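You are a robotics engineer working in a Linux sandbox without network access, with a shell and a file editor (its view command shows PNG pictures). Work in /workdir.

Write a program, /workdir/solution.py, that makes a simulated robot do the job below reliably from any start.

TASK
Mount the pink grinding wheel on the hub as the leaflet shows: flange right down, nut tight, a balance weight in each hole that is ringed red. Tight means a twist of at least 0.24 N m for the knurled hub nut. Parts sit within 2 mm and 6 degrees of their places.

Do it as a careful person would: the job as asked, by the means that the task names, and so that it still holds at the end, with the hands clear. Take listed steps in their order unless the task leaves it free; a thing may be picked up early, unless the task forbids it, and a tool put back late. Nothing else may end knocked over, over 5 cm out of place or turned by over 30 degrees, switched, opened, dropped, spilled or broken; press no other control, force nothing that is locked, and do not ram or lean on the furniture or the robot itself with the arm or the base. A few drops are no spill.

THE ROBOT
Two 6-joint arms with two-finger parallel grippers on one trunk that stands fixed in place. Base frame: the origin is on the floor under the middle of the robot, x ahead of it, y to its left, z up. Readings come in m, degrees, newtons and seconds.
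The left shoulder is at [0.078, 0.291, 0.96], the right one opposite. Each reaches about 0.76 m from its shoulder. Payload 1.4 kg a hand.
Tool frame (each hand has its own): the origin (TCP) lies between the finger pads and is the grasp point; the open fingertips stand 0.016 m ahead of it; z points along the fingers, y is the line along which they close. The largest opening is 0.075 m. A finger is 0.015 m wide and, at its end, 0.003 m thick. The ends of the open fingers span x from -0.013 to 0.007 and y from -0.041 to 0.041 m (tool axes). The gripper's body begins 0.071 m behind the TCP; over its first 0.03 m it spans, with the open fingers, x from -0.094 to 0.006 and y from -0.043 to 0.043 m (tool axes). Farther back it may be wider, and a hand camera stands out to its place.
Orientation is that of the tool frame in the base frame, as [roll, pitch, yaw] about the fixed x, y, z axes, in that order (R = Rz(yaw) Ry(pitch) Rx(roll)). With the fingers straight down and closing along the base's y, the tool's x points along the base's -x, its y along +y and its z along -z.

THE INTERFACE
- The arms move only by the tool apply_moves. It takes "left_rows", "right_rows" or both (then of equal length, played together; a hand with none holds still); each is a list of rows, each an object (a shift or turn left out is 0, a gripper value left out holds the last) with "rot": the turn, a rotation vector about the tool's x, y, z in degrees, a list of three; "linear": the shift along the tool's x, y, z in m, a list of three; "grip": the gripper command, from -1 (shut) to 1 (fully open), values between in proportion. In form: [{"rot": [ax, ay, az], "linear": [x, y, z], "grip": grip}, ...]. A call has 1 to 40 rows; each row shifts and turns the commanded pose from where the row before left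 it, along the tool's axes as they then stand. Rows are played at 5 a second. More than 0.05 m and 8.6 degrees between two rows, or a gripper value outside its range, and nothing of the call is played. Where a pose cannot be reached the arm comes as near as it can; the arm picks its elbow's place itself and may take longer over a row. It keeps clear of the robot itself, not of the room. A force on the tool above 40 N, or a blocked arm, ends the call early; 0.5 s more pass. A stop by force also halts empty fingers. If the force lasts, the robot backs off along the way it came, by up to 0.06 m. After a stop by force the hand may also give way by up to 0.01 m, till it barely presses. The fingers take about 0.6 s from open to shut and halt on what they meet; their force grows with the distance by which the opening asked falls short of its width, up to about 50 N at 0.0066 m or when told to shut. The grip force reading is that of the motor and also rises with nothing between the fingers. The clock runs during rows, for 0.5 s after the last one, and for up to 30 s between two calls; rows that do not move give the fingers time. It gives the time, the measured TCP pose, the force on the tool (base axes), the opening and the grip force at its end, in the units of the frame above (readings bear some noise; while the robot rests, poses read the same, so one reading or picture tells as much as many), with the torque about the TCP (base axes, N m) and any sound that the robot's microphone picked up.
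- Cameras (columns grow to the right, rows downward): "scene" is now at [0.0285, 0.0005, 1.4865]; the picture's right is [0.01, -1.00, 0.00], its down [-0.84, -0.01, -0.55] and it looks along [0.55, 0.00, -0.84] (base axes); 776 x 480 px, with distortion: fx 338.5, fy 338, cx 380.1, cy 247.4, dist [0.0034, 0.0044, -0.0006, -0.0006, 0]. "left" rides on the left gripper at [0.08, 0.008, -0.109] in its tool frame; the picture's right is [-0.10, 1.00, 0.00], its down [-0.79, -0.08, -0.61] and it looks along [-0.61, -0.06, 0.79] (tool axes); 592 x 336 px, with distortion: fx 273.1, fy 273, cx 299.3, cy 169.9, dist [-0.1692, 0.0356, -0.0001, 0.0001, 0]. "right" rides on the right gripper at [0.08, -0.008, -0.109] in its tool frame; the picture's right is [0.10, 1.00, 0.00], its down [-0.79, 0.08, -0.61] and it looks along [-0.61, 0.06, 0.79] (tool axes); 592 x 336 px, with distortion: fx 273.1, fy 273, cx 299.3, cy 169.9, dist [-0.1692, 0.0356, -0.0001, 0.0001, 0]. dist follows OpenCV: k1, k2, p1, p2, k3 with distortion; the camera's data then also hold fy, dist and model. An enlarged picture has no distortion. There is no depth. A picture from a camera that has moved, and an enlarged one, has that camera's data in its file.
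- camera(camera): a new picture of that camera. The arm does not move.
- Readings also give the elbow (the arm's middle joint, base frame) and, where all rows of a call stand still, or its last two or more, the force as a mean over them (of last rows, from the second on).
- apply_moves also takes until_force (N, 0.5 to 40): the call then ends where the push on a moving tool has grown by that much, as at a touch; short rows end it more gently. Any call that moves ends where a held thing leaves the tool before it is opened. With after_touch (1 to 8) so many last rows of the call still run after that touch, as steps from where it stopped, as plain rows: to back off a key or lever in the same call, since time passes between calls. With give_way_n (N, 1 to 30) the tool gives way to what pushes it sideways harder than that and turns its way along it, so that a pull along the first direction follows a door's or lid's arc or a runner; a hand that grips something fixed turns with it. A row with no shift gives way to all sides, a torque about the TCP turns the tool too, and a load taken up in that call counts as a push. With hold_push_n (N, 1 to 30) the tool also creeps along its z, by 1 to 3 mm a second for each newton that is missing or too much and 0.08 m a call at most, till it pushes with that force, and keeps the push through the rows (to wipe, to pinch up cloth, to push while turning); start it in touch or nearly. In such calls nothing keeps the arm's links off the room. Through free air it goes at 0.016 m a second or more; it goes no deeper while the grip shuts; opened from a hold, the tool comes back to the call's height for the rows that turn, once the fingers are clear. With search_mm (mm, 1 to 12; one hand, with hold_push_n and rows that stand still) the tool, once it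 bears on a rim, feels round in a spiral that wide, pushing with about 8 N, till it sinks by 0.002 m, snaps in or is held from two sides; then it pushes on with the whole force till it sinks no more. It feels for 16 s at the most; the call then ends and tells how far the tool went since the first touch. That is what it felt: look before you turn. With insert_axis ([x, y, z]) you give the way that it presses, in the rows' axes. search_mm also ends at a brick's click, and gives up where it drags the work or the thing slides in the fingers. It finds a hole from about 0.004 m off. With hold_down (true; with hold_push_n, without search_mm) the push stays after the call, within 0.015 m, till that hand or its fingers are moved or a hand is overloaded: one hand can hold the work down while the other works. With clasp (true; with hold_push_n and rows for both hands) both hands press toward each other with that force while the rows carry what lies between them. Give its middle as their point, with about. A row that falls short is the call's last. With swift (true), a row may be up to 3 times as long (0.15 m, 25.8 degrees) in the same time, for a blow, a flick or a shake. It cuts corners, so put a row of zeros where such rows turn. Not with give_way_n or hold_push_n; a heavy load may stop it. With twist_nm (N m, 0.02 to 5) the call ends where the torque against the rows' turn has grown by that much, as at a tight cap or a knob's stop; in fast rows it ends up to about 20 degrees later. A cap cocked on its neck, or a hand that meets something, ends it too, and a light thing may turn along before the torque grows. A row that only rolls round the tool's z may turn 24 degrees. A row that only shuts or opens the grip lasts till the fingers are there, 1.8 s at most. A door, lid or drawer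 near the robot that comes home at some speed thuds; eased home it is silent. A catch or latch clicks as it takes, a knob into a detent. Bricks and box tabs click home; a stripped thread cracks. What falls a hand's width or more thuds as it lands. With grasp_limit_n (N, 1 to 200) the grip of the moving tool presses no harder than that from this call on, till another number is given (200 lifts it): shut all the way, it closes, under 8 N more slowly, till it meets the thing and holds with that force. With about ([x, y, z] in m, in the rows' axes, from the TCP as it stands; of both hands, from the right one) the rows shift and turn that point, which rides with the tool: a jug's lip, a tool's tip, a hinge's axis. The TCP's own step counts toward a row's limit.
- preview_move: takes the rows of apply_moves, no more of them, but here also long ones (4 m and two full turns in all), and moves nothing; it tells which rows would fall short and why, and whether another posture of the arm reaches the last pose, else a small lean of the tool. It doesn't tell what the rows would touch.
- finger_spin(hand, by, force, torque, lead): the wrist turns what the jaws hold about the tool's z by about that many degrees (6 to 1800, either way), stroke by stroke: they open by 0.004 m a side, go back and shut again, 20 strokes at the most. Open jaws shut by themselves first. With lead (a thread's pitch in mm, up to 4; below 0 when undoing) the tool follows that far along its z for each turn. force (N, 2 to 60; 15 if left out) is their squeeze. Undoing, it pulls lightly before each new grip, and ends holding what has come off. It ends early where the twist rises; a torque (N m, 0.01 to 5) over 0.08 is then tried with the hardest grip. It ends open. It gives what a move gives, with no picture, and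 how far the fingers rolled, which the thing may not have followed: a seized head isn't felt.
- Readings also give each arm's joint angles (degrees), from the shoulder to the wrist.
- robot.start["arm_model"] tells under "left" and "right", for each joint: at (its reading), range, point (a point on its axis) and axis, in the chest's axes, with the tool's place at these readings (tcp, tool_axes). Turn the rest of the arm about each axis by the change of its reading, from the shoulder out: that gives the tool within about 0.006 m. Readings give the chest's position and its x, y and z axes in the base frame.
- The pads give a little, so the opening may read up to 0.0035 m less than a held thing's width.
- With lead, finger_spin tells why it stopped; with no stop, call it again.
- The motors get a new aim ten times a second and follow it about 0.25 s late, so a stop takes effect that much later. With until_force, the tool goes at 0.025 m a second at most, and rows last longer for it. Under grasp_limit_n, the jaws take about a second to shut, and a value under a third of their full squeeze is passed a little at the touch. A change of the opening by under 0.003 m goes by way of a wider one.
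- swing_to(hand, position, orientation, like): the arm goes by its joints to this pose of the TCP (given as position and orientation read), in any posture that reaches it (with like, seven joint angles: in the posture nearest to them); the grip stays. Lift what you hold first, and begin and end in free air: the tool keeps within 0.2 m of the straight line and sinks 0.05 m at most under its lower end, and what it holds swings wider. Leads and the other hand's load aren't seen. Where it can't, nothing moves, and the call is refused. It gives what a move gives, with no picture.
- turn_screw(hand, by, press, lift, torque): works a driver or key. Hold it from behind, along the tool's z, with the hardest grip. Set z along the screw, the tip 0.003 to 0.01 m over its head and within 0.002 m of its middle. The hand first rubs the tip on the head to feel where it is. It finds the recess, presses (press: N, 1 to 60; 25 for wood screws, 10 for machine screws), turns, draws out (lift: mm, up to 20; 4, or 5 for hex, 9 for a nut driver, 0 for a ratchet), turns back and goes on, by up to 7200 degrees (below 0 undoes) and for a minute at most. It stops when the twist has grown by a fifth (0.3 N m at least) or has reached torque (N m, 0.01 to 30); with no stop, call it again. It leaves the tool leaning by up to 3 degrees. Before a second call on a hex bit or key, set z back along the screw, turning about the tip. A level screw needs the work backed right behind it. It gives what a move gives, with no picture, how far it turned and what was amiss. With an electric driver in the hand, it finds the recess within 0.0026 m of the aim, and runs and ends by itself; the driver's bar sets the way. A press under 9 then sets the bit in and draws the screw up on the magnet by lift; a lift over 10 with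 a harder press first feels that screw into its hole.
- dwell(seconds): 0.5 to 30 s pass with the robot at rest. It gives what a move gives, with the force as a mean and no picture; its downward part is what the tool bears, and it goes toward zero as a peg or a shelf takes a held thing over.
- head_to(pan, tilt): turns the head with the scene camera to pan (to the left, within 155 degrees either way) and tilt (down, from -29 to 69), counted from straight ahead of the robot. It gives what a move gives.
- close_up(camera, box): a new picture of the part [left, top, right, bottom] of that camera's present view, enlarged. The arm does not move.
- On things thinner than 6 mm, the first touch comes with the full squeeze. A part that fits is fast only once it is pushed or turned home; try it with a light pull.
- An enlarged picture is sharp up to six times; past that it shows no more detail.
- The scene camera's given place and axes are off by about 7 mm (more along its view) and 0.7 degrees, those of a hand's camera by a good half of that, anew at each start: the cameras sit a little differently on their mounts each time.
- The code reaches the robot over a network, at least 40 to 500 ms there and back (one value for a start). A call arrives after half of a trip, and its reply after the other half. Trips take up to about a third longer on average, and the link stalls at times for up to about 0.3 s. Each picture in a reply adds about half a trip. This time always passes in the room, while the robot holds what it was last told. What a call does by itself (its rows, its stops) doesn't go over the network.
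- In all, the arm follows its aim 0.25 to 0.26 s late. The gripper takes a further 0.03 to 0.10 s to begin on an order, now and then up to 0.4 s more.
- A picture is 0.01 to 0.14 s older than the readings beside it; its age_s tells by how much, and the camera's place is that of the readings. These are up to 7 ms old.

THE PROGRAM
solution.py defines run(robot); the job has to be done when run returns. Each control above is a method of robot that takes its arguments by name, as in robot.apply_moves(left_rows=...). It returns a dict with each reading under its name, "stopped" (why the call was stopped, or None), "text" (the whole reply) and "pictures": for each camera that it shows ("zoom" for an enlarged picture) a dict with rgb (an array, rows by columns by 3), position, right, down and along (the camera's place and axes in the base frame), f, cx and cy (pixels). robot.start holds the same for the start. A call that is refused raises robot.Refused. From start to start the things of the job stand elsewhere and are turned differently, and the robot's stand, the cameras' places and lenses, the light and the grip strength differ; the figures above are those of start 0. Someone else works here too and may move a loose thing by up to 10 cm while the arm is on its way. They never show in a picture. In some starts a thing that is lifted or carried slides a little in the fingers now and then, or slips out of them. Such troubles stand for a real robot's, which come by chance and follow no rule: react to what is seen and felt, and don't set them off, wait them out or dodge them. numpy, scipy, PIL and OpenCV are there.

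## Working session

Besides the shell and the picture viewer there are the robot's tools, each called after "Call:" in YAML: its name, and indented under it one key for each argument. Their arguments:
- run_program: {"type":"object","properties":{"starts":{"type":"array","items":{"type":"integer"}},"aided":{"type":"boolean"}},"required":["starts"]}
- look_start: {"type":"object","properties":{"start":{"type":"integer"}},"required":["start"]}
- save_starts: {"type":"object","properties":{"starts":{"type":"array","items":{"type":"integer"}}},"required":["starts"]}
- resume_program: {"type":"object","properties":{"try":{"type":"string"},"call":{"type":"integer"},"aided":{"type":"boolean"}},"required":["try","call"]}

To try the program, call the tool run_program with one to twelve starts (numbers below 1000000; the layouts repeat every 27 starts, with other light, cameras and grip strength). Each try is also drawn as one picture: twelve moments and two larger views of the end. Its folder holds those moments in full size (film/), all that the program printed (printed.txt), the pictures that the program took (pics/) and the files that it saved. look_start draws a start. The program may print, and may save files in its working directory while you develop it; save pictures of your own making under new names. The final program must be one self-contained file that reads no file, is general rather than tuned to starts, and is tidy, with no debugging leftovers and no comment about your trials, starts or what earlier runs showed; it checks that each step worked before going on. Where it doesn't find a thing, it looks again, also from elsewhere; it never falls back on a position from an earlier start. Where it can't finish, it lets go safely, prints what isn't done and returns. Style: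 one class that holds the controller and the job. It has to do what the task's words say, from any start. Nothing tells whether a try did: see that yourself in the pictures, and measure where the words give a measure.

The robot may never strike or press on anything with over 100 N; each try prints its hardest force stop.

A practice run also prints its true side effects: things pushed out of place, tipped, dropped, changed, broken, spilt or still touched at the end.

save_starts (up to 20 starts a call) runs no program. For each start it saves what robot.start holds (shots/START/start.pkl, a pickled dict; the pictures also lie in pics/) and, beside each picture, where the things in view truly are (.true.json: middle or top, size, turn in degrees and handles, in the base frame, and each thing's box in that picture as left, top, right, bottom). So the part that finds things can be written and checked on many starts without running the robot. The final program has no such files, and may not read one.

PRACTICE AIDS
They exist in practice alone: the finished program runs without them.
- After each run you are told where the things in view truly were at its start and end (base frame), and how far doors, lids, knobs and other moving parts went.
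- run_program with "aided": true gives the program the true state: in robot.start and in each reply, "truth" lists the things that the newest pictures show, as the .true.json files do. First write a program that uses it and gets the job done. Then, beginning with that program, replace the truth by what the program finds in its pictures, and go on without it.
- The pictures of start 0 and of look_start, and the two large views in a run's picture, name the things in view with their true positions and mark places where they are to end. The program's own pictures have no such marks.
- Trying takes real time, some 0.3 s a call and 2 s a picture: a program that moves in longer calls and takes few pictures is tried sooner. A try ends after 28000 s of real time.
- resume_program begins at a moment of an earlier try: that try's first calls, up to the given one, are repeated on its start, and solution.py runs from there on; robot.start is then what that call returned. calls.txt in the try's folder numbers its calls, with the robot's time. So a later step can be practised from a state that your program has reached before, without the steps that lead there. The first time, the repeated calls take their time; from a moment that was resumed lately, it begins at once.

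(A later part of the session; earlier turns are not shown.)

```bash
cd /workdir; cat src/e_look.py src/f_plan.py
```

```text
    # ------------------------------------------------------------ looking

    def zoom(self, arm, middle, radius):
        """Enlarged view of a ball around middle, by an arm's camera or (None) the scene's."""
        whole = dict(arm.lens, pose=self.tool(arm) @ arm.lens['pose']) if arm else self.scene
        size = np.array(whole['rgb'].shape[1::-1])
        depth = max((middle - whole['pose'][:3, 3]) @ whole['pose'][:3, 2], 0.05)
        half = size * np.clip(radius * whole['f'] / depth / size[1], 1 / 12, 0.48)
        centre = np.clip(project(whole, middle), half, size - half)
        box = np.r_[centre - half, centre + half].round().astype(int).tolist()
        picture = self.robot.close_up(camera=arm.name if arm else 'scene', box=box)
        view = dict(picture['pictures']['zoom'], pose=whole['pose'])
        view['fingers'] = np.zeros(view['rgb'].shape[:2], np.uint8)
        for hand in [arm] if arm else self.arms:
            for piece in hand_pieces(self.opening(hand))[:-2 if arm else None]:
                view['fingers'] |= patch(view, project(view, carry(self.tool(hand), piece)))
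        return view

    def zoom_on(self, arm, body, pose, span):
        points = carry(pose, part_points(body))
        middle = (points.min(0) + points.max(0)) / 2
        return self.zoom(arm, middle, norm(points - middle, axis=1).max() + span)

    def overview(self, pan=0):
        """Parks the arms and pictures the part of the bench that they can reach."""
        for arm in self.arms:
            self.park(arm)
        self.note(self.robot.head_to(pan=pan, tilt=55))
        self.scene = as_view(self.robot.camera(camera='scene')['pictures']['scene'])
        return self.zoom(None, np.array([0.5, 0.05, self.bench]), 0.3)

    def restings(self, name):
        """Poses in which a part may rest over a point of the bench, the usual ones first."""
        spins = turn('z', np.arange(0, 360, 12))
        return dict(
            hub=[[turn('z', 180)]],
            wheel=[shift(z=0.074) @ spins[:15] @ turn('y', 90), [shift(z=0.008)]],
            flange=[spins[:4]],
            nut=[[np.eye(4)]],
            weight=[[np.eye(4)], spins @ shift(-0.014, 0, 0.006) @ turn('y', 90)])[kind(name)]

    def examine(self, name, view, pixel):
        """Fits a part at a spot of the overview: its pose and the share of edges matched."""
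        _, _, height, span = CUES[kind(name)]
        body, spot = self.shapes[name], on_level(view, pixel, self.bench + height)
        close = self.zoom(None, spot, 1.9 * span)
        prior = belief((30, 30, 4) if span < 0.02 else 30, (1.5, 1.5, 30))
        fits = []
        for restings in self.restings(name):
            guesses = [shift(*spot[:2], self.bench) @ resting for resting in restings]
            cradled = name == 'wheel' and tilt(guesses[0]) > 45
            others = [(CRADLE, shift(*guesses[0][:3, 3]))] if cradled else []
            pose, matched, _ = locate([close], body, guesses, span, prior, others)
            if body['mark']:
                pose = face_mark(close, body, pose)
                pose, matched, _ = refine([close], body, pose, upright(pose), prior)
            if kind(name) == 'weight':    # a wooden corner has such an outline, but is less yellow
                yellow = sample(tint(close, YELLOW, 3), project(close, carry(pose, [(0, 0, 0.015)])))
                matched *= np.clip(yellow[0] / 0.7, 0, 1)
            fits.append((pose, matched))
        return max(fits, key=lambda fit: fit[1])

    def find(self, name, view):
        """Looks for a part among the blobs of its colour that nothing known explains."""
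        colour, radius, _, _ = CUES[kind(name)]
        places = on_level(view, np.indices(view['rgb'].shape[1::-1]).T, self.bench)[..., :2]
        within = np.any([norm(places - arm.base[:2], axis=2) < 0.78 for arm in self.arms], 0)
        values = tint(view, colour) * (within & ~self.leaflet(view))
        for other, pose in self.poses.items():
            values *= ~patch(view, project(view, carry(pose, part_points(self.shapes[other]))))
        for pixel in spots(values, radius * view['f'] / 0.85, 5):
            pose, matched = self.examine(name, view, pixel)
            if matched > MATCHED:
                self.poses[name] = pose
                return True
        return False

    @staticmethod
    def leaflet(view):
        """Mask of the white card that stands behind the work."""
        grey = tint(view, (-1, 1, 0), 1.5)
        bright = cv2.morphologyEx(tint(view, (0, 1, 0)), cv2.MORPH_TOPHAT, np.ones((61, 61)))
        white = (grey > np.percentile(grey, 85) - 0.1) & (bright > 0.3)
        white[0] = True    # closes the outline where the picture cuts it
        cards = regions(white, 31)
        return patch(view, cards[0]) if cards else np.zeros(white.shape, bool)

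    def survey(self):
        """Finds the hub, how far the job has got, the loose parts and what else is in the way."""
        self.poses = {name: pose for name, pose in self.poses.items()
                      if name in ('hub', *self.mounted)}
        for pan in (0, 20, -20):
            view = self.overview(pan)
            if 'hub' not in self.poses and not self.find('hub', view):
                continue
            self.bench = self.poses['hub'][2, 3]
            self.take_stock()
            for name in PARTS:
                if name not in self.poses:
                    self.find(name, view)
            self.note_clutter(view)
            if len(self.poses) == len(self.shapes):
                break

    def note_clutter(self, view):
        """Covers the leaflet, the block and the wheel's cradle with posts."""
        card = self.leaflet(view)
        foot = [(u, np.flatnonzero(card[:, u])[-1]) for u in np.flatnonzero(card.any(0))[::20]]
        self.clutter = [(x + 0.025 + height / 3, y, 0.03, self.bench + height + 0.04)
                        for x, y, _ in on_level(view, foot, self.bench)
                        for height in (0, 0.08, 0.16, 0.24)]
        wood = tint(view, WOOD, 2) - tint(dict(rgb=cv2.medianBlur(view['rgb'], 101)), WOOD)
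        for block in regions((wood - np.median(wood) > 0.26) & ~card, 21)[:4]:
            rim = on_level(view, block[::9], self.bench + 0.022)
            self.clutter += [(x, y, 0.004, z) for x, y, z in rim]
            for name in (self.poses.keys() - self.mounted) & {*PARTS[3:]}:    # these may stand in it
                foot = on_level(view, project(view, self.poses[name][:3, 3]), self.bench + 0.015)
                if (ConvexHull(rim[:, :2]).equations @ (*foot[:2], 1)).max() < -0.008:
                    self.poses[name][:3, 3] = foot
        if 'wheel' in self.poses and tilt(self.poses['wheel']) > 45:
            line = carry(self.poses['wheel'], [(0, y, 0) for y in (-0.05, -0.017, 0.017, 0.05)])
            self.cradle = [(x, y, 0.028, self.bench + 0.044) for x, y, _ in line]
        self.clutter += self.cradle

    def take_stock(self):
        """Counts the next part as mounted if the scene camera shows it in its place."""
        if 'flange' in self.mounted:    # it may turn within its play
            self.poses['flange'] = self.inspect('flange')[0]
        for name in PARTS[len(self.mounted):][:1]:
            pose, down = self.inspect(name)
            if pose is not None:
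                self.poses[name] = pose
            self.threaded = down and name == 'nut'
            if down and (name != 'nut' or self.tight):
                self.mounted.append(name)
        if 'flange' in self.mounted and not self.ringed:
            self.find_rings()

    def inspect(self, name):
        """A part's pose on the hub (None if it isn't there), and whether it is down."""
        seat, body, top = self.seat(name), self.shapes[name], RIMS[kind(name)][0][0] / 1000
        others = [(self.shapes[other], self.poses[other]) for other in ('hub', *self.mounted)
                  if other != name]
        guesses, degrees = [shift(z=top / 2) @ seat], 0.2
        if name in ('wheel', 'flange') and name not in self.mounted:    # these can jam askew
            spins, degrees = turn('z', np.arange(0, 360, 60)), 10
            guesses += list(guesses[0] @ spins @ turn('x', 12) @ inv(spins))
        view = self.zoom_on(None, body, guesses[0], top / 3)
        pose, _, _ = locate([view], body, guesses, top / 2, belief(10, (degrees, degrees, 3)), others)
        ray = (pose - view['pose'])[:3, 3]
        pose = shift(*ray * ((seat - pose)[:2, 3] @ ray[:2]) / (ray[:2] @ ray[:2])) @ pose
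        prior = belief((0.05, 2, 5), (degrees, degrees, 3))
        pose, matched, _ = refine([view], body, pose, pose, prior, others)
        _, aside, height = (pose - seat)[:3, 3] * 1000
        log('INSPECT',name,'q %.2f aside %.1f height %.1f tilt %.1f yaw %.1f'%(matched,aside,height,tilt(pose),heading(inv(seat)@pose)))
        there = matched > 0.55 and abs(aside) < 1.5 + 150 * top
        if name in self.mounted or there and -4 < height < DEPTHS[kind(name)][2] and tilt(pose) < 3:
            rest = shift(z=height / 1000 * (name == 'nut' and not self.tight))
            return seat @ rest @ turn('z', heading(inv(seat) @ pose)), True
        if body['mark']:
            pose = face_mark(view, body, pose, 3)
        return pose if there and height > 0 else None, False

    def find_rings(self):
        """Notes which holes of the mounted flange are ringed red."""
        pose = self.poses['flange']
        circle = carry(turn('z', np.arange(0, 360, 20)), [(5.2, 0, 10)])[:, 0]
        reds = redness(self.zoom_on(None, self.shapes['flange'], pose, 0.005), pose,
                       [circle + (x, y, 0) for x, y in FLANGE_HOLES])
        log('REDS',reds)
        self.ringed = [FLANGE_HOLES[i] for i in np.argsort(reds)[-2:]]

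    def calibrate(self, arm):
        """Learns from the fingers where the camera sits, and from the hub where the arm is."""
        self.grip(arm, 0.075)
        hub, body = self.poses['hub'], self.shapes['hub']
        azimuths, leans = np.meshgrid(np.arange(-90, 91, 5), (20, 30, 40))
        poses = shift(*hub[:3, 3] + (0, 0, 0.06)) @ leaning(azimuths, leans) @ shift(0.03, 0, -0.17)
        for roll in (-30, 30, 0, -50, 50):
            options = self.joints_for(arm, poses).reshape(-1, 6)
            ease = np.minimum(margin(options), 15) - np.nan_to_num(abs(options[:, 5] - roll))
            self.travel(arm, options[ease.argmax()])
            if not arm.sightings and not self.find_fingers(arm):
                continue
            wrist = self.tool(arm) @ inv(HAND)
            errors = [0] if arm.sightings else [-12, -6, 0, 6, 12]
            guesses = [wrist @ turn('x', x) @ turn('y', y) @ inv(wrist) @ hub
                       for x in errors for y in errors]
            for view_span, span in ((0.04 + max(errors) / 300, 0.03), (0.005, 0.005)):
                view = self.zoom_on(arm, body, np.mean(guesses, 0), view_span)
                seen, matched, _ = locate([view], body, guesses, span, belief(30, 6))
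                guesses = [seen]
            if matched > 0.6:
                self.reconcile(arm, seen, hub)
            if len(arm.sightings) == 2:
                break
        self.park(arm)
        if not arm.sightings:
            raise RuntimeError(f'the {arm.name} camera does not find the hub')

    def find_fingers(self, arm):
        tool = self.tool(arm)
        view = self.zoom(arm, carry(tool, (-0.01, 0, -0.01)), 0.036)
        view.pop('fingers')
        seen, matched, _ = locate([view], finger_shape(self.opening(arm)), [tool], 0.025,
                                  belief(10, 0.1))
        if matched > MATCHED:
            arm.lens['pose'] = inv(seen) @ view['pose']
        return matched > MATCHED

    def reconcile(self, arm, seen, known):
        """Fits the arm's joint zeros and place to all its sightings of things known."""
        arm.sightings.append((self.joints(arm), inv(self.tool(arm)) @ seen, known))
        scale = 1 / np.r_[[0.002] * 3, np.radians([0.6] * 3)]

        def misfit(x):
            return np.concatenate([x[:3] / 0.4, x[3:6] / 3, x[6:] / 0.012] + [
                gap(shift(*x[6:]) @ forward(arm, joints + x[:6]) @ relative, pose) * scale
                for joints, relative, pose in arm.sightings])

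        best = least_squares(misfit, np.zeros(9)).x
        arm.zero = best[:6]
        arm.offset = arm.stand = shift(*best[6:])

    # ------------------------------------------------------------ planning

    def awkwardness(self, name, poses, opening, rise=0.05):
        """For each arm, the cost of working at tool poses: near joint limits or other things."""
        stations = np.array([poses, poses @ shift(z=-0.035), shift(z=rise) @ poses])
        costs = np.zeros((len(self.arms), *poses.shape[:-2]))
        for arm, cost in zip(self.arms, costs):
            joints = self.joints_for(arm, stations)
            spare = np.fmin(margin(joints).min(0), 500 * pedestal_gap(arm, joints[0]) - 2)
            cost += np.exp((8 - spare) / 3.5)
            near = spare > -15
            if near.any():
                room = self.room(arm, joints[:, near], opening, name, 0.15).min(0)
                cost[near] += (np.exp((0.004 - room) / 0.002)
                               + ((joints[0, near, 4:] / (70, 120)) ** 2).sum(1))
        return costs

    def plan(self, name):
        """Cheapest way to carry a part: cost, arm, grasp, and the part's pose at the end.

        Only the flange has to end at a given turn. It, or a weight that has fallen over, may be
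        set down on the way for a new grip.
        """
        start = self.poses[name]
        lying = kind(name) == 'weight' and tilt(start) > 45
        options, lean_costs = grasps(name, lying)
        seats, cants = self.seat(name) @ options, [0]
        if name == 'wheel':
            cants = [0, -5, 5]    # the play in its cradle extends the reach
            # Unless it hangs straight down it swivels; held aslant it leaves room under the hand.
            lean_costs = lean_costs + (norm((start @ options - start)[..., :2, 3], axis=2)
                                       * (tilt(start) > 45) / 0.012) ** 2
            seats = seats @ turn('x', 3 * seats[..., 2, 1])
            seats[..., 2, 3] += 0.009
        taking = np.min([self.awkwardness(name, start @ options @ turn('x', cant),
                                          OPENINGS[kind(name)]) + abs(cant) for cant in cants], 0)
        giving = self.awkwardness(name, seats, RELEASES[kind(name)]) + lean_costs
        ways = [(seats, giving, turns, 0) for turns in range(1 if name == 'flange' else len(options))]
        onward = giving.min(1, keepdims=True) if lying else giving
        for spot in self.free_spots(name) if lying or name == 'flange' else ():
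            for resting in self.restings(name)[1][::3] if lying else [np.eye(4)]:
                stops = spot @ resting @ options
                stopping = self.awkwardness(name, stops, OPENINGS[kind(name)])
                ways += [(stops, stopping + lean_costs * (not lying), turns,
                          10 + (np.roll(stopping, -turns, 1) + onward).min())
                         for turns in range(1 if lying else len(options))]
        totals = np.array([taking + np.roll(costs, -turns, 1) + rest for _, costs, turns, rest in ways])
        way, arm, i, j = np.unravel_index(totals.argmin(), totals.shape)
        tools, _, turns, _ = ways[way]
        end = np.roll(tools, -turns, 0)[i, j] @ inv(options[i, j])
        return totals.min(), self.arms[arm], options[i, j], end

    def pair_weights(self):
        """Pairs the two weights with the two holes in the easier way."""
        pairings, costs = (self.ringed, self.ringed[::-1]), []
        for self.ringed in pairings:
            costs.append(sum(self.plan(name)[0] for name in PARTS[3:] if name in self.poses))
        self.ringed = pairings[np.argmin(costs)]

    def free_spots(self, name):
        """Clear places on the bench, in easy reach and among the things that stand there."""
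        posts = np.array(self.clutter + [post for other in self.poses.keys() - {name}
                                         for post in posts_of(self.shapes[other], self.poses[other])])
        things = np.array([pose[:2, 3] for pose in self.poses.values()] + [c[:2] for c in self.cradle])
        axes = np.linspace(things.min(0) + 0.02, things.max(0) - 0.02, 30).T
        places = np.stack(np.meshgrid(*axes), -1).reshape(-1, 2)
        space = (norm(places[:, None] - posts[:, :2], axis=2) - posts[:, 2]).min(1)
        reach = np.min([abs(norm(places - arm.base[:2], axis=1) - 0.4) for arm in self.arms], 0)
        merit = np.minimum(space, 0.075) - 0.1 * reach - 0.1 * np.abs(places[:, 1])
        places = places[np.argsort(-merit)][space[np.argsort(-merit)] > 0.05]
        for _ in range(4):
            if len(places):
                yield shift(*places[0], self.bench)
                places = places[norm(places - places[0], axis=1) > 0.09]

    def seat(self, name):
        if kind(name) == 'weight':
            x, y = self.ringed[PARTS.index(name) - 3]
            return self.poses['flange'] @ shift(x / 1000, y / 1000, SEATS['weight'] - SEATS['flange'])
        return self.poses['hub'] @ shift(z=SEATS[name])
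```

```bash
cd /workdir; cat src/g_handle.py src/h_nut.py src/i_job.py; cat tools/dev.py
```

```text
    # ------------------------------------------------------------ handling

    def home_in(self, arm, name, span):
        """Ties the arm to a loose part by a look with its camera."""
        body, pose = self.shapes[name], self.poses[name]
        others = [(self.shapes[other], self.poses[other]) for other in self.poses.keys() - {name}]
        if name == 'wheel' and tilt(pose) > 45:
            others.append((CRADLE, shift(*pose[:3, 3])))
        view = self.zoom_on(arm, body, pose, span)
        seen, matched, _ = locate([view], body, [pose], span, belief(span * 1000, 1.5), others)
        ray = (view['pose'] - seen)[:3, 3]
        if body['mark'] and ray[2] > 0.5 * norm(ray):    # the mark shows from above only
            seen = face_mark(view, body, seen, 3)
        if matched < MATCHED or np.degrees(norm(gap(pose, seen)[3:])) > 12:
            raise RuntimeError(f'the {name} is not where it was')
        arm.offset = shift(*pose[:3, 3] - seen[:3, 3]) @ arm.offset

    def pick(self, arm, name, grasp, span):
        """Grips a part that lies within span of where it was seen."""
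        self.grip(arm, 0.075)
        goal, short = [self.tool(arm, self.nearest_joints(arm, self.poses[name] @ grasp @ shift(z=z)))
                       for z in (0, -0.035)]
        lookout = shift(z=0.02) @ short
        edge_on = name == 'wheel'    # from the grasp itself its face does not show
        if edge_on:
            lookout = shift(z=0.03) @ lookout @ shift(y=0.09 * np.sign(goal[2, 1] - goal[0, 1] / 2))
        look = None if edge_on else lambda: self.home_in(arm, name, 0.008)
        self.travel(arm, self.nearest_joints(arm, lookout))
        self.home_in(arm, name, span)
        self.grip(arm, OPENINGS[kind(name)])
        self.straight(arm, short)
        self.settle(arm, short, 2.5, 5, look=look)
        arm.engaged = True
        self.straight(arm, goal @ shift(z=-0.001))
        self.settle(arm, goal, 1.5 if edge_on else 0.8, look=look)
        self.grip(arm, 0)
        if abs(self.opening(arm) + 0.001 - WIDTHS[kind(name)]) > 0.003:
            raise RuntimeError(f'the fingers missed the {name}')
        arm.held, arm.hold = name, inv(grasp)
        arm.origin = arm.offset, arm.hold, self.tool(arm) @ arm.hold

    def lift(self, arm, height):
        """Raises the held part straight up to that height."""
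        goal = self.tool(arm) @ arm.hold
        goal[2, 3] = height
        for _ in range(3):
            if (self.tool(arm) @ arm.hold)[2, 3] < height - 0.008:
                self.straight(arm, goal @ inv(arm.hold))

    def take_bearings(self, arm, span):
        """Ties the arm to the hub by a look at it and at what is on it."""
        body, hub, stack = self.shapes['hub'], self.poses['hub'], ['hub', *self.mounted[:2]]
        # The turn about the hub doesn't always show; this keeps it from drifting.
        arm.offset = hub @ turn('z', -heading(arm.offset) / 5) @ inv(hub) @ arm.offset
        for name in stack[1:]:
            body = stacked(body, self.shapes[name], SEATS[name] * 1000)
        others = [(self.shapes[name], self.tool(arm) @ arm.hold if name == arm.held else pose)
                  for name, pose in self.poses.items() if name not in stack]
        for span in (span, 3 * span):
            views = [self.zoom_on(arm, self.shapes[stack[-1]], self.poses[stack[-1]], span)]
            known, prior = hub, belief(span * 1000, 1)
            seen, matched, _ = locate(views, body, [hub], span, prior, others)
            if 'flange' in stack:    # the wheel has play, so the last word goes to the flange
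                known, hidden_by = self.poses['flange'], [*others, (body, seen)]
                seen = seen @ shift(z=SEATS['flange'])
                seen, _, _ = refine(views, self.shapes['flange'], seen, seen, prior, hidden_by, [3] * 3)
            if matched > MATCHED:
                arm.offset = known @ inv(seen) @ arm.offset
                return
        raise RuntimeError(f'the {arm.name} camera does not find the hub')

    def check_hold(self, arm, span):
        """Finds how the part now lies in the fingers."""
        body, tool = self.shapes[arm.held], self.tool(arm)
        guess = tool @ arm.hold
        others = [(self.shapes[name], self.poses[name]) for name in ('hub', *self.mounted)]
        cameras = [None, arm] if arm.held == 'wheel' else [arm]    # the hand sees the wheel edge on
        for span, swivels in ((span, [0]), (0.02, [-30, -15, 0, 15, 30])):
            views = [self.zoom_on(camera, body, guess, span) for camera in cameras]
            prior = belief((span * 1000, 1.5, span * 1000), (3, 8, 3), tool)
            pose, matched, _ = locate(views, body, tool @ turn('y', swivels) @ arm.hold, span,
                                      prior, others)
            if matched > MATCHED:
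                arm.hold = inv(tool) @ pose
                return
        raise RuntimeError(f'the {arm.held} does not show in the fingers')

    def sight(self, arm):
        """Takes a fresh look at the held part, and at the hub unless the part hides it."""
        with suppress(RuntimeError):
            self.take_bearings(arm, 0.005)
        self.check_hold(arm, 0.005)

    def sunk(self, arm, rim):
        """Millimetres by which the held part is past a rim; at most zero if it is beside it."""
        away = (self.tool(arm) @ arm.hold - rim)[:3, 3] * 1000
        beside = norm(away[:2]) > 2 + 6 * RIMS[kind(arm.held)][0][2]
        return min(-away[2], 0) if beside else -away[2]

    def on_hub(self, arm):
        top = shift(z=RIMS[kind(arm.held)][0][0] / 1000)
        return self.sunk(arm, top @ self.seat(arm.held)) > PAST

    def enter(self, arm, rim, across):
        """Lines the held part up over a rim that it meets in that pose, and lets it past."""
        for _ in range(5):
            above = shift(*(0, 0, -0.001) - self.dip_step(arm, 0.0045)[1]) @ rim
            self.settle(arm, above, across, 2.5, 1.5, lambda: self.sight(arm))
            for depth in (0.012, 0.021, 0.03):    # the shoulder may stick
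                self.dip(arm, depth)
                self.sight(arm)
                if self.sunk(arm, rim) > -0.6:
                    break
            for depth, push, mouth in ((0, 2.5, -9), (0.004, 4, 0.7)):
                if mouth < self.sunk(arm, rim) < PAST:
                    self.work_in(arm, shift(z=-depth) @ self.tool(arm) @ arm.hold, push)
                    self.sight(arm)
            if self.sunk(arm, rim) > PAST:
                return self.ease(arm)
            self.straight(arm, shift(z=0.012) @ self.tool(arm))
        raise RuntimeError(f'the {arm.held} does not go on')

    @staticmethod
    def unload(arm):
        """Forgets the hand's load; gives its name."""
        name, arm.held, arm.hold = arm.held, None, np.eye(4)
        arm.bias, arm.doubt = np.zeros(6), np.tile(np.eye(2) * 0.1, (6, 1, 1))
        return name

    def release(self, arm):
        self.poses[arm.held] = self.tool(arm) @ arm.hold
        self.ease(arm)
        name = self.unload(arm)
        self.ease(arm)
        self.grip(arm, RELEASES[kind(name)])
        self.back_out(arm)

    def back_out(self, arm):
        self.straight(arm, self.tool(arm) @ shift(z=-0.035))
        arm.engaged = False

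    def place(self, arm, end):
        """Carries the held part to the hub and lets it down as far as it goes."""
        seat, (aim, enough, _) = self.seat(arm.held), DEPTHS[kind(arm.held)]
        end = shift(*(seat - end)[:3, 3]) @ end
        rims = [(shift(*self.poses['hub'][:2, 0] * aside / 1000, height / 1000) @ end, across)
                for height, aside, across in RIMS[kind(arm.held)]]
        over = shift(z=0.025) @ rims[0][0] @ inv(arm.hold)
        arm.offset = arm.stand
        self.travel(arm, self.nearest_joints(arm, shift(z=0.03) @ over))
        self.straight(arm, over)
        self.take_bearings(arm, 0.015)
        self.check_hold(arm, 0.015)
        for rim, across in rims:
            self.enter(arm, rim, across)
        for _ in range(3):
            if (self.tool(arm) @ arm.hold - seat)[2, 3] > enough / 1000:
                self.work_in(arm, shift(z=aim / 1000) @ end)
                self.sight(arm)
        self.release(arm)

    def press_home(self, name):
        """Presses on a part that has jammed askew, with a fingertip on either side of the shaft."""
        pose, (options, lean_costs) = self.poses[name], grasps('nut')
        tools = shift(*pose[:3, 3] + (0, 0, 0.018)) @ options
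        uphill = np.abs(tools[..., :2, 1] @ pose[:2, 2]) / (norm(pose[:2, 2]) + 0.01)
        costs = self.awkwardness(name, tools, 0.056) + lean_costs - 5 * uphill
        side, i, j = np.unravel_index(costs.argmin(), costs.shape)
        arm, tool = self.arms[side], tools[i, j]
        self.grip(arm, 0.056)
        self.travel(arm, self.nearest_joints(arm, shift(z=0.06) @ tool))
        self.home_in(arm, name, 0.02)
        self.settle(arm, shift(z=0.05) @ tool, 3, 5)
        self.settle(arm, tool, 3, 3, look=lambda: self.home_in(arm, name, 0.008))
        self.work_in(arm, tool, 5)
        self.straight(arm, shift(z=0.06) @ tool)

    def set_down(self, arm, pose):
        """Puts the held part down on the bench or in its cradle, feeling for it."""
        self.travel(arm, self.nearest_joints(arm, shift(z=0.06) @ pose @ inv(arm.hold)))
        for aside in (0, 0.002, -0.002, 0.004, -0.004) if arm.held == 'wheel' else ():
            self.settle(arm, shift(z=0.04) @ pose @ shift(z=aside), 0.7, 3, 0.7)
            self.dip(arm, 0.03)
            if (self.tool(arm) @ arm.hold - pose)[2, 3] < 0.026:    # it has found the slot
                break
        self.straight(arm, shift(z=0.015) @ pose @ inv(arm.hold))
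        for depth in (0, 0.007, 0.014, 0.021):
            self.work_in(arm, shift(z=-depth) @ pose)
            height = (self.tool(arm) @ arm.hold - pose)[2, 3]
            if height > 0.005 - depth:
                break
        if height > 0.02:
            raise RuntimeError(f'something is under the {arm.held}')
        self.release(arm)

    def deliver(self, arm, end):
        """Lifts the held part and takes it to the hub, or to a stopover on the bench."""
        self.lift(arm, self.poses[arm.held][2, 3] + 0.055)
        if norm((end - self.seat(arm.held))[:2, 3]) < 0.01:
            self.place(arm, end)
        else:
            self.set_down(arm, end)

    # ------------------------------------------------------------ the nut

    def longest_stroke(self):
        """The arm, and its grasps in clockwise order, that turn the nut farthest in one go."""
        options, lean_costs = grasps('nut')
        free = self.awkwardness('nut', self.poses['nut'] @ options, OPENINGS['nut'], 0.02) < 4
        strokes = []
        for arm, first, lean in np.argwhere(free):
            turns = first - np.arange(len(options))
            turns = turns[:free[arm, turns, lean].argmin()]
            strokes.append((len(turns) - 3 * lean_costs[lean], self.arms[arm], options[turns, lean]))
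        return max(strokes, key=lambda stroke: stroke[0])[1:]

    def twist_to(self, arm, poses, limit):
        """Turns the gripped nut through tool poses: the torque then read, or None if stopped."""
        commands, _ = self.lead(arm, np.vstack([self.joints(arm), self.joints_for(arm, poses)]))
        if not self.play(arm, self.pace(arm, commands[1:], 1) + [commands[-1]] * 2, twist_nm=limit):
            return self.state[arm.name + '_moment'][2]

    def stroke(self, arm, poses, enough):
        """One clockwise stroke with the nut gripped anew; as twist_to.

        Given a torque that is enough, it goes step by step and ends there.
        """
        self.grip(arm, 0)
        if abs(self.opening(arm) - WIDTHS['nut']) > 0.003:
            raise RuntimeError('the fingers missed the nut')
        for part in poses[1:, None] if enough else [poses[1:]]:
            torque = self.twist_to(arm, part, 2 * TWIST if enough else TWIST / 2)
            if torque is None or enough and torque > enough:
                break
        self.ease(arm)
        self.grip(arm, OPENINGS['nut'])
        return torque

    def screw(self):
        """Runs the nut down its thread and tightens it."""
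        arm, grips = self.longest_stroke()
        self.grip(arm, OPENINGS['nut'])
        self.travel(arm, self.joints_for(arm, self.poses['nut'] @ grips[0] @ shift(z=-0.035)))
        self.take_bearings(arm, 0.02)
        arm.engaged = True
        self.straight(arm, self.poses['nut'] @ grips[0])
        idle, enough = [0.15], None    # what the joints' friction alone makes the torque read
        for _ in range(int(MOST_TURNS * 48 / len(grips))):
            self.settle(arm, self.poses['nut'] @ grips[0], 2.5, 2, 3, lambda: self.follow_nut(arm))
            poses = self.poses['nut'] @ grips
            torque = self.stroke(arm, shift(z=-0.001) @ poses, enough)
            if enough and torque is not None and torque > enough:
                self.follow_nut(arm)
                self.tight = (self.poses['nut'] - self.seat('nut'))[2, 3] < 0.0015
                return self.back_out(arm)
            if torque is None or torque > np.median(idle) + TWIST / 3:
                enough = np.median(idle) + TWIST
            else:
                idle, enough = idle + [torque], None
            reached = norm(poses - self.tool(arm), axis=(1, 2)).argmin()
            self.follow(arm, self.joints_for(arm, poses[reached::-1]))
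        raise RuntimeError('the nut does not get tight')

    def follow_nut(self, arm):
        """Looks how far down its thread the nut has come."""
        self.take_bearings(arm, 0.006)
        guess = self.seat('nut')
        guess[2, 3] = self.poses['nut'][2, 3]
        view = self.zoom_on(arm, self.shapes['nut'], guess, 0.006)
        pose, matched, _ = locate([view], self.shapes['nut'], [guess], 0.004, belief((0.05, 0.05, 4), 0.3))
        if matched > 0.3:
            self.poses['nut'] = pose

    # ------------------------------------------------------------ the job

    def advance(self, name, tries):
        """Does the next thing that a part needs."""
        for missing in {'hub', name} - self.poses.keys():
            raise RuntimeError(f'the {missing} is nowhere to be seen')
        for arm in self.arms:
            if not arm.sightings:
                self.calibrate(arm)
        if name == 'nut' and self.threaded:
            return self.screw()
        away = (self.poses[name] - self.seat(name))[:3, 3] * 1000
        if name in ('wheel', 'flange') and norm(away) < RIMS[name][-1][0] - 2:
            self.jams[name] += 1
            if self.jams[name] % 3:    # every third time it is taken off and put on anew
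                return self.press_home(name)
        if name == 'first weight':
            self.pair_weights()
        cost, arm, grasp, end = self.plan(name)
        log('PLAN',name,'%.1f'%cost,arm.name,'lean %.0f'%(180-tilt(grasp)),self.joints_for(arm,self.poses[name]@grasp).round(),self.joints_for(arm,end@grasp).round(),end[:3,3]*1000)
        if cost > 300:
            raise RuntimeError(f'there is no safe way to grip the {name}')
        self.pick(arm, name, grasp, min(0.015 + 0.005 * tries, 0.04))
        try:
            self.deliver(arm, end)
        except RuntimeError:
            if not arm.held or self.on_hub(arm):
                raise
            self.deliver(arm, end)    # a second go is safer than putting it back

    def let_go(self, arm):
        """Frees a hand after a failed step; its load stays on the hub or goes back where it was."""
        if arm.held and self.on_hub(arm):
            self.release(arm)
        elif arm.held:
            arm.offset, arm.hold, pose = arm.origin
            self.set_down(arm, pose)
        elif arm.engaged:
            self.grip(arm, max(self.opening(arm), min(self.opening(arm) + 0.015, 0.044)))
            self.back_out(arm)

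    def work(self):
        tries = dict.fromkeys(PARTS, 0)
        while max(tries.values()) <= MOST_TRIES:
            name = PARTS[len(self.mounted)]
            tries[name] += 1
            try:
                for arm in self.arms:
                    self.let_go(arm)
                self.survey()
                if len(self.mounted) == len(PARTS):
                    return print('Done: wheel, flange, nut and both weights are mounted.')
                name = PARTS[len(self.mounted)]
                if tries[name] <= MOST_TRIES:
                    self.advance(name, tries[name])
            except (RuntimeError, self.robot.Refused) as problem:
                log('PROBLEM',problem)
                print(f'While mounting the {name}: {problem}.')
        for arm in self.arms:
            with suppress(RuntimeError, self.robot.Refused):
                self.let_go(arm)
                self.park(arm)
        print('Not mounted:', ', '.join(PARTS[len(self.mounted):]))


def run(robot):
    WheelMounter(robot).work()

# ======== dev hooks
import pickle,time,traceback,os
np.set_printoptions(precision=2,suppress=True,linewidth=200)
_LOG=[None];_N=[0];_M=[None];_FITS=[]
def log(*a):
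    if _LOG[0] is None: _LOG[0]=open('log.txt','w')
    print(f'[{_N[0]} t{_M[0].state["t"] if _M[0] else 0}]',*a,file=_LOG[0],flush=True)
def mm(step): return np.r_[step[:3]*1000,np.degrees(step[3:])].round(1)
class _Count:
    def __init__(s,r): s.r=r;s.start=r.start;s.Refused=r.Refused
    def __getattr__(s,n):
        def f(**k):
            _N[0]+=1
            r=getattr(s.r,n)(**k)
            extra=[l for l in r.get('text','').split('\n') if l and not l.startswith(('t:','stops so','left_','right_','chest','head pan','left joints','right joints'))]
            if extra and n not in('close_up','camera'): log('TEXT',n,extra)
            if r.get('truth'): s.truth=r['truth']
            return r
        return f
_init=WheelMounter.__init__
def _i(self,robot):
    _LOG[0]=None;_N[0]=0;_init(self,_Count(robot));_M[0]=self
WheelMounter.__init__=_i
_locate=locate
def locate(views,body,guesses,span,prior,others=()):
    r=_locate(views,body,guesses,span,prior,others)
    nm=([k for k,v in _M[0].shapes.items() if v is body]+['x'])[0].split()[-1]
    log('  fit',nm,'q %.2f'%r[1],'d',mm(gap(guesses[0],r[0])),'at',(r[0][:3,3]*1000).round(1),'tilt %.1f'%tilt(r[0]))
    ims=[]
    for v in views:
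        im=v['rgb'][...,::-1].copy()
        for P,c in((guesses[0],(255,0,255)),(r[0],(0,255,0))):
            for u,w in outline(v,body,P,others)[1][::(3 if c[0] else 1)]:
                if 0<=u<im.shape[1]-1 and 0<=w<im.shape[0]-1: im[int(w):int(w)+2,int(u):int(u)+2]=c
        ims.append(cv2.resize(im,(592,336)) if len(views)>1 else im)
    cv2.imwrite('fit%04d_%s.jpg'%(_N[0],nm),np.hstack(ims))
    if KEEP: pickle.dump(([{k:x for k,x in v.items() if k not in('toned','edges')} for v in views],body,guesses,span,prior,others),open('fit%04d_%s.pkl'%(_N[0],nm),'wb'))
    return r
KEEP=False
def _wrap(name,after=None,before=None):
    f=getattr(WheelMounter,name,None)
    if f is None: return
    def g(self,*a,**k):
        b=before(self,*a,**k) if before else None
        r=f(self,*a,**k)
        if after: after(self,r,b,*a,**k)
        return r
    setattr(WheelMounter,name,g)
_wrap('tap',lambda s,r,b,arm,step:log('    tap',step,'got',s.joints(arm)-b),lambda s,arm,step:s.joints(arm))
_wrap('follow',lambda s,r,b,arm,path,*a,**k:log('    follow',arm.name[0],len(np.atleast_2d(path)),s.joints(arm).round(0),'err',s.joints(arm)-np.atleast_2d(path)[-1],'bias',arm.bias.round(1),'lag',arm.friction.round(1)))
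_wrap('settle',lambda s,r,b,arm,goal,*a,**k:log('  settle',_N[0]-b,'calls, left',mm(gap(s.tool(arm)@arm.hold,goal))),lambda *a,**k:_N[0])
def _sight(s,r,b,arm):
    r=s.tool(arm)@arm.hold;S=s.seat(arm.held);log('  SIGHT from seat',mm(gap(S,r))[:3],'axis',np.degrees(r[:2,2]*np.sign(r[2,2])-S[:2,2]).round(1),'yaw %.1f'%heading(inv(S)@r))
_wrap('sight',_sight)
_wrap('dip',lambda s,r,b,arm,d:log('    dip',d,'got',s.joints(arm)-b,'lead',arm.command-s.joints(arm)-s.sag(arm,s.joints(arm))),lambda s,arm,d:s.joints(arm))
_wrap('work_in',lambda s,r,b,arm,*d:log('    work_in',d[1:],'got',s.joints(arm)-b,'lead',arm.command-s.joints(arm)-s.sag(arm,s.joints(arm))),lambda s,arm,*d:s.joints(arm))
_wrap('twist_to',lambda s,r,b,arm,p,*k:log('  TWIST',len(p),r if r is None else round(r,2),'Mz',s.state[arm.name+'_moment'][2],'nut h %.1f'%((s.poses['nut']-s.seat('nut'))[2,3]*1000)))
_wrap('seated',lambda s,r,b,n:log('SEATED',n,r))
_wrap('grip',lambda s,r,b,arm,*a,**k:log('  grip',a,s.opening(arm),s.state[arm.name+'_grasp_force']))
_wrap('reconcile',lambda s,r,b,arm,*a:log('  reconcile',arm.zero,arm.offset[:3,3]*1000,'res',[mm(gap(s.tool(arm,q)@x,p)) for q,x,p in arm.sightings]))
for _n in('survey','calibrate','pick','place','screw','set_down','release'):
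    _wrap(_n,None,lambda s,*a,_n=_n,**k:log(_n.upper(),[getattr(x,'name',x) for x in a if not isinstance(x,np.ndarray)]))
def checkpoint(m,tag):
    pickle.dump({k:v for k,v in m.__dict__.items() if k not in('robot','state')},open(f'cp_{tag}.pkl','wb'));log('CHECKPOINT',tag)
def restore(robot,path,n=0):
    m=WheelMounter.__new__(WheelMounter);m.__dict__=pickle.load(open(path,'rb'));m.robot=_Count(robot);m.state=robot.start;_M[0]=m;_N[0]=n
    m.__dict__.setdefault('jams',dict(wheel=0,flange=0))
    for a in m.arms: a.__dict__.setdefault('friction',np.array([0.45, 1.3, 0.9, 1.4, 1.2, 1.05]))
    return m
def truth(m,cam='scene',names=('wheel','flange','nut','weight')):
    r=m.robot.camera(camera=cam);t=r.get('truth') or []
    t=t['things'] if isinstance(t,dict) else t
    for x in t:
        if x['name'].split()[-1] in names: log('TRUTH',x['name'],x['centre'],'yaw',x['yaw'],'tilt',x['tilt'])
def _cp(m,tag):
    d={k:v for k,v in m.__dict__.items() if k not in('robot','state')};d['state']={k:v for k,v in m.state.items() if k!='pictures'}
    pickle.dump(d,open(f'cp{_N[0]:04d}_{tag}.pkl','wb'))
_wrap('advance',None,lambda s,name,*a:_cp(s,name.split()[0]))
import re
_play=WheelMounter.play;_take=WheelMounter.take_command;_LAST=[None]
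def _p(self,arm,commands,**o):
    _LAST[0]=np.vstack([arm.command,commands]);return _play(self,arm,commands,**o)
def _t(self,arm):
    txt=self.state['text'];r=re.search(r'in row (\d+)',txt)
    if 'torque grew' not in txt:
        k=int(r.group(1)) if r else len(_LAST[0])-1
        log('  STOPPED at',self.joints(arm).round(1),'F',self.state[arm.name+'_wrist_force'],'rows',len(_LAST[0])-1,_LAST[0][max(k-2,0):k+1,1:4].round(1).tolist())
    _take(self,arm)
    if 'torque grew' not in txt: log('  RESYNC at',self.joints(arm).round(1),'cmd',arm.command.round(1),'F',self.state[arm.name+'_wrist_force'])
WheelMounter.play=_p;WheelMounter.take_command=_t
def resume(robot):
    """Restores whichever saved checkpoint matches the present readings."""
    import glob
    def d(f):
        s=pickle.load(open(f,'rb')).get('state')
        return 1e9 if not s else abs(s['t']-robot.start['t'])/100+sum(norm(np.subtract(s[k],robot.start[k])) for k in('left_joint angles','right_joint angles'))
    f=min(glob.glob('/workdir/data/cp/s*_[0-9]*.pkl'),key=d)
    m=restore(robot,f,int(f.split('_')[-1][:-4]));log('RESUMED',f,d(f));return m
import json
_PL=[None]
_play2=WheelMounter.play
def _p2(self,arm,commands,**o):
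    import sys
    before=self.joints(arm);c0=arm.command.copy();who=sys._getframe(1).f_code.co_name
    load=self.sag(arm,before)-arm.bias;held=arm.held;bias=arm.bias.copy();lag=arm.friction.copy()
    r=_play2(self,arm,commands,**o)
    if _PL[0] is None or _PL[0][1] is not self: _PL[0]=(open('plays.jsonl','w'),self)
    R=lambda x:np.round(x,3).tolist()
    print(json.dumps(dict(n=_N[0],who=who,arm=arm.name,before=R(before),c0=R(c0),cmds=R(np.atleast_2d(commands)),after=R(self.joints(arm)),held=held,load=R(self.sag(arm,self.joints(arm))-arm.bias),bias=R(bias),lag=R(lag),stopped=bool(r),eng=arm.engaged,F=self.state[arm.name+'_wrist_force'],M=self.state[arm.name+'_moment'])),file=_PL[0][0],flush=True)
    return r
WheelMounter.play=_p2
```

```bash
cd /workdir; ls runs/054_start69 | head -50; ls runs/054_start82/*.pkl; cp runs/054_start69/cp0056_wheel.pkl data/cp/s69_56.pkl; grep -n "TEXT\|STOPPED\|RESYNC" runs/054_start82/log.txt | cut -c1-260 | head -30
```

```text
calls.txt
cp0013_wheel.pkl
cp0056_wheel.pkl
cp0065_wheel.pkl
cp0074_wheel.pkl
cp0083_wheel.pkl
cp0092_wheel.pkl
cp0101_wheel.pkl
cp0110_wheel.pkl
film
film.png
fit0006_hub.jpg
fit0007_hub.jpg
fit0008_wheel.jpg
fit0009_wheel.jpg
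fit0010_flange.jpg
fit0011_nut.jpg
fit0012_weight.jpg
fit0013_weight.jpg
fit0016_x.jpg
fit0017_hub.jpg
fit0018_hub.jpg
fit0020_hub.jpg
fit0021_hub.jpg
fit0025_x.jpg
fit0026_hub.jpg
fit0027_hub.jpg
fit0029_hub.jpg
fit0030_hub.jpg
fit0034_wheel.jpg
fit0051_wheel.jpg
fit0052_wheel.jpg
fit0053_flange.jpg
fit0054_nut.jpg
fit0055_weight.jpg
fit0056_weight.jpg
fit0060_wheel.jpg
fit0061_wheel.jpg
fit0062_flange.jpg
fit0063_nut.jpg
fit0064_weight.jpg
fit0065_weight.jpg
fit0069_wheel.jpg
fit0070_wheel.jpg
fit0071_flange.jpg
fit0072_nut.jpg
fit0073_weight.jpg
fit0074_weight.jpg
fit0078_wheel.jpg
fit0079_wheel.jpg
runs/054_start82/cp0023_wheel.pkl
runs/054_start82/cp0134_flange.pkl
runs/054_start82/cp0189_flange.pkl
runs/054_start82/cp0278_nut.pkl
runs/054_start82/cp0325_nut.pkl
runs/054_start82/cp0483_first.pkl
runs/054_start82/cp0494_first.pkl
runs/054_start82/cp0554_second.pkl
runs/054_start82/cp0604_second.pkl
runs/054_start82/cp0722_second.pkl
runs/054_start82/cp0752_second.pkl
runs/054_start82/cp0782_second.pkl
runs/054_start82/cp0812_second.pkl
runs/054_start82/cp0842_second.pkl
runs/054_start82/cp0872_second.pkl
runs/054_start82/cp0902_second.pkl
519:[462 t808.4] TEXT apply_moves ['stopped in row 22 (left hand): the torque grew by the amount asked; the commanded pose is now the measured one']
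```

```bash
cd /workdir; cat tools/drift.py; cat tools/build.sh; cat tools/smoke.py; cat tools/lib.py; cat tools/sm.py; cat tools/plan_test.py; df -h /workdir | tail -1; du -sh runs
```

```text
import sys;sys.path.insert(0,'/workdir/tools')
from learn_test import *
S=seqs(sys.argv[1:]);tot=[]
for name,s in S:
    A.base[1]=.3 if name[-1]=='l' else -.3
    if len(s)<40: continue
    out=name
    for part in (s[:len(s)//2],s[len(s)//2:]):
        F=[];Y=[];JJ=[]
        for r in part:
            T=forward(A,r['q']);Ji=inv(jacobian(A,r['q']));p=T[:3,3]-(.5,.05,.85)
            M=np.eye(6);M[:3,3:]=-np.array([[0,-p[2],p[1]],[p[2],0,-p[0]],[-p[1],p[0],0]])
            B=-Ji@M*np.r_[[.001]*3,np.radians([1]*3)]
            for j in np.flatnonzero((r['w']!=0)&r['moved']):
                F.append(np.r_[B[j],np.eye(6)[j]*r['w'][j]*((50+r['q'][1])/80 if j==1 else 1),np.eye(6)[j,1:4]]);Y.append(r['y'][j]);JJ.append(j)
        F=np.array(F);Y=np.array(Y);JJ=np.array(JJ)
        x=np.linalg.lstsq(F,Y,rcond=None)[0];x0=np.linalg.lstsq(F[:,6:],Y,rcond=None)[0]
        a,b=(Y-F[:,6:]@x0)[JJ==2].std(),(Y-F@x)[JJ==2].std();tot.append((a,b))
        out+=' | %s %s j3 %.2f>%.2f'%(x[:3].round(0),x[3:6].round(1),a,b)
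    print(out)
print(np.mean(tot,0))
#!/bin/bash
# build.sh            -> final solution.py
# build.sh dev [e.py] -> with logging hooks (and an experiment's run())
cd /workdir
if [ "$1" = dev ]; then cat src/*.py tools/dev.py $2 > solution.py; else cat src/*.py > solution.py; fi
python3 -c "import ast;ast.parse(open('solution.py').read())"
python3 tools/smoke.py && echo smoke ok
# kinematic mock: exercises the motion code of solution.py (no pictures)
import runpy,pickle,os,numpy as np
from scipy.spatial.transform import Rotation as R
os.makedirs('/tmp/smoke',exist_ok=True);g=runpy.run_path('/workdir/solution.py');os.chdir('/tmp/smoke')
class Mock:
    class Refused(Exception): pass
    def __init__(s): s.start=pickle.load(open('/workdir/shots/0/start.pkl','rb'));s.s=dict(s.start,stopped=None,text='')
    def apply_moves(s,**k):
        for h in('left','right'):
            p=np.array(s.s[h+'_position']);r=R.from_euler('xyz',s.s[h+'_orientation'],degrees=True)
            for row in k.get(h+'_rows',[]):
                p=p+r.apply(row.get('linear',[0,0,0]));r=r*R.from_rotvec(row.get('rot',[0,0,0]),degrees=True)
            s.s[h+'_position']=p.tolist();s.s[h+'_orientation']=r.as_euler('xyz',degrees=True).tolist()
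        return dict(s.s)
m=g['WheelMounter'](Mock());a=m.arms[0];m.park(a);m.tap(a,np.ones(6)*.1);m.dip(a,.01);m.work_in(a,m.tool(a));m.straight(a,g['shift'](z=.01)@m.tool(a));m.ease(a);m.grip(a,.03);m.let_go(a)
import glob,pickle,sys
exec(''.join(open(f).read() for f in sorted(glob.glob('/workdir/src/*.py'))))
np.set_printoptions(precision=2,suppress=True,linewidth=170)
def mkview(p,frame=np.eye(4)):
    v=dict(p);T=np.eye(4);T[:3]=np.c_[p['right'],p['down'],p['along'],p['position']];v['pose']=frame@T;return v
def overlay(view,items,sc=2):
    im=cv2.resize(view['rgb'][...,::-1],None,fx=sc,fy=sc,interpolation=cv2.INTER_CUBIC)
    for body,pose,others,col in items:
        for u,v in outline(view,body,pose,others)[1]:
            if abs(u)<1e4 and abs(v)<1e4: cv2.circle(im,(int((u+.5)*sc),int((v+.5)*sc)),1,col,-1)
    return im
def load(path):
    m=WheelMounter.__new__(WheelMounter);m.__dict__=pickle.load(open(path,'rb'));return m
# sm.py RUN : one compact line per stage for each start of a run
import sys,glob,re
for d in sorted(glob.glob(f'/workdir/runs/{sys.argv[1]}_start*'),key=lambda d:int(d.split('start')[-1])):
    if len(sys.argv)>2 and d.split('start')[-1] not in sys.argv[2:]: continue
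    out=[];cur='';tw=[]
    try: L=open(d+'/log.txt').read().split('\n')
    except OSError: continue
    for l in L:
        m=re.match(r'\[(\d+) t([\d.]+)\] +(.*)',l)
        if not m: continue
        n,t,x=m.groups();w=x.split()
        if w[0]=='PLAN':
            i=2 if 'weight' not in x else 3
            out.append(f'\n  #{n} {w[1][:2]} {w[i+1][0]}{w[i+3]} c{w[i]}:')
        elif w[0]=='SCREW': out.append(f'\n  #{n} screw:')
        elif w[0]=='TWIST': tw.append(w[2])
        elif w[0]=='settle' and not tw and int(w[1])>0: out.append('s'+w[1])
        elif w[0] in('dip','work_in','PLACE','SET_DOWN','RELEASE'): out.append({'dip':'d','work_in':'W','PLACE':'|','SET_DOWN':'|DOWN','RELEASE':'R'}[w[0]])
        elif w[0]=='INSPECT':
            if tw: out.append(f'{len(tw)}x ..'+' '.join(tw[-5:]));tw=[]
            i=w.index('q');out.append(f'<{w[1][:2]} {w[i+1][1:]} {w[i+3]} {w[i+5]}>')
        elif w[0]=='PROBLEM': out.append(f'\n  #{n} !! {x[8:]}')
        elif w[0]=='TEXT' and 'torque grew' not in x: out.append(f'(#{n} {x[18:90]})')
    print('==',d.split('/')[-1],' '.join(out))
exec(open('/workdir/tools/lib.py').read())
sys.path.insert(0,'/workdir/tools');from lay import layout
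def make(s):
    L=layout(s);m=WheelMounter(SimpleNamespace(start=pickle.load(open(f'/workdir/shots/{s}/start.pkl','rb'))));m.bench=.74
    at=lambda c:shift(c[0],c[1],.74)
    m.poses={'hub':at(L['hub'])@turn('z',L['block_yaw']-90),'wheel':shift(*L['wheel'])@turn('z',L['wheel_yaw']+90)@turn('y',90),'flange':at(L['flange'])@turn('z',L['flange_yaw']-90),'nut':at(L['nut'])}
    for n,w in zip(PARTS[3:],L['weights']): m.poses[n]=at(w)
    m.clutter=[(x,y,.028,.784) for x,y,_ in carry(m.poses['wheel'],[(0,y,0) for y in(-.05,-.017,.017,.05)])]+[(L['block'][0],L['block'][1]+d,.026,.762) for d in(-.025,0,.025)]
    x0=max(L['hub'][0]+.13,L['flange'][0]+.08,L['wheel'][0]+.1)
    m.clutter+=[(x0+.025+h/3,L['hub'][1]+y,.03,.78+h) for y in np.arange(-.2,.3,.04) for h in(0,.08,.16,.24)]
    m.ringed=[FLANGE_HOLES[3],FLANGE_HOLES[6]]
    return m
if __name__=='__main__':
  for s in range(27):
    try: m=make(s)
    except KeyError as e: print(s,'missing',e);continue
    out=[]
    for n in PARTS:
        if n not in m.poses: continue
        if n==PARTS[3]: m.pair_weights()
        c,a,G,E=m.plan(n)
        q1,q2=m.joints_for(a,m.poses[n]@G),m.joints_for(a,E@G)
        out.append('%s %s c%-5.3g m%3d/%3d '%(kind(n)[:2],a.name[0],c,margin(q1),margin(q2))+(str(q2[3:].astype(int)) if n=='wheel' else 'l%d'%(180-tilt(G)))+(' STOP%s'%E[:2,3] if E[2,3]<.75 else ''))
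        m.poses[n]=m.seat(n)
    print(s,' | '.join(out),flush=True)
/dev/vda        252G   11G   71G  13% /
8.5G	runs
```

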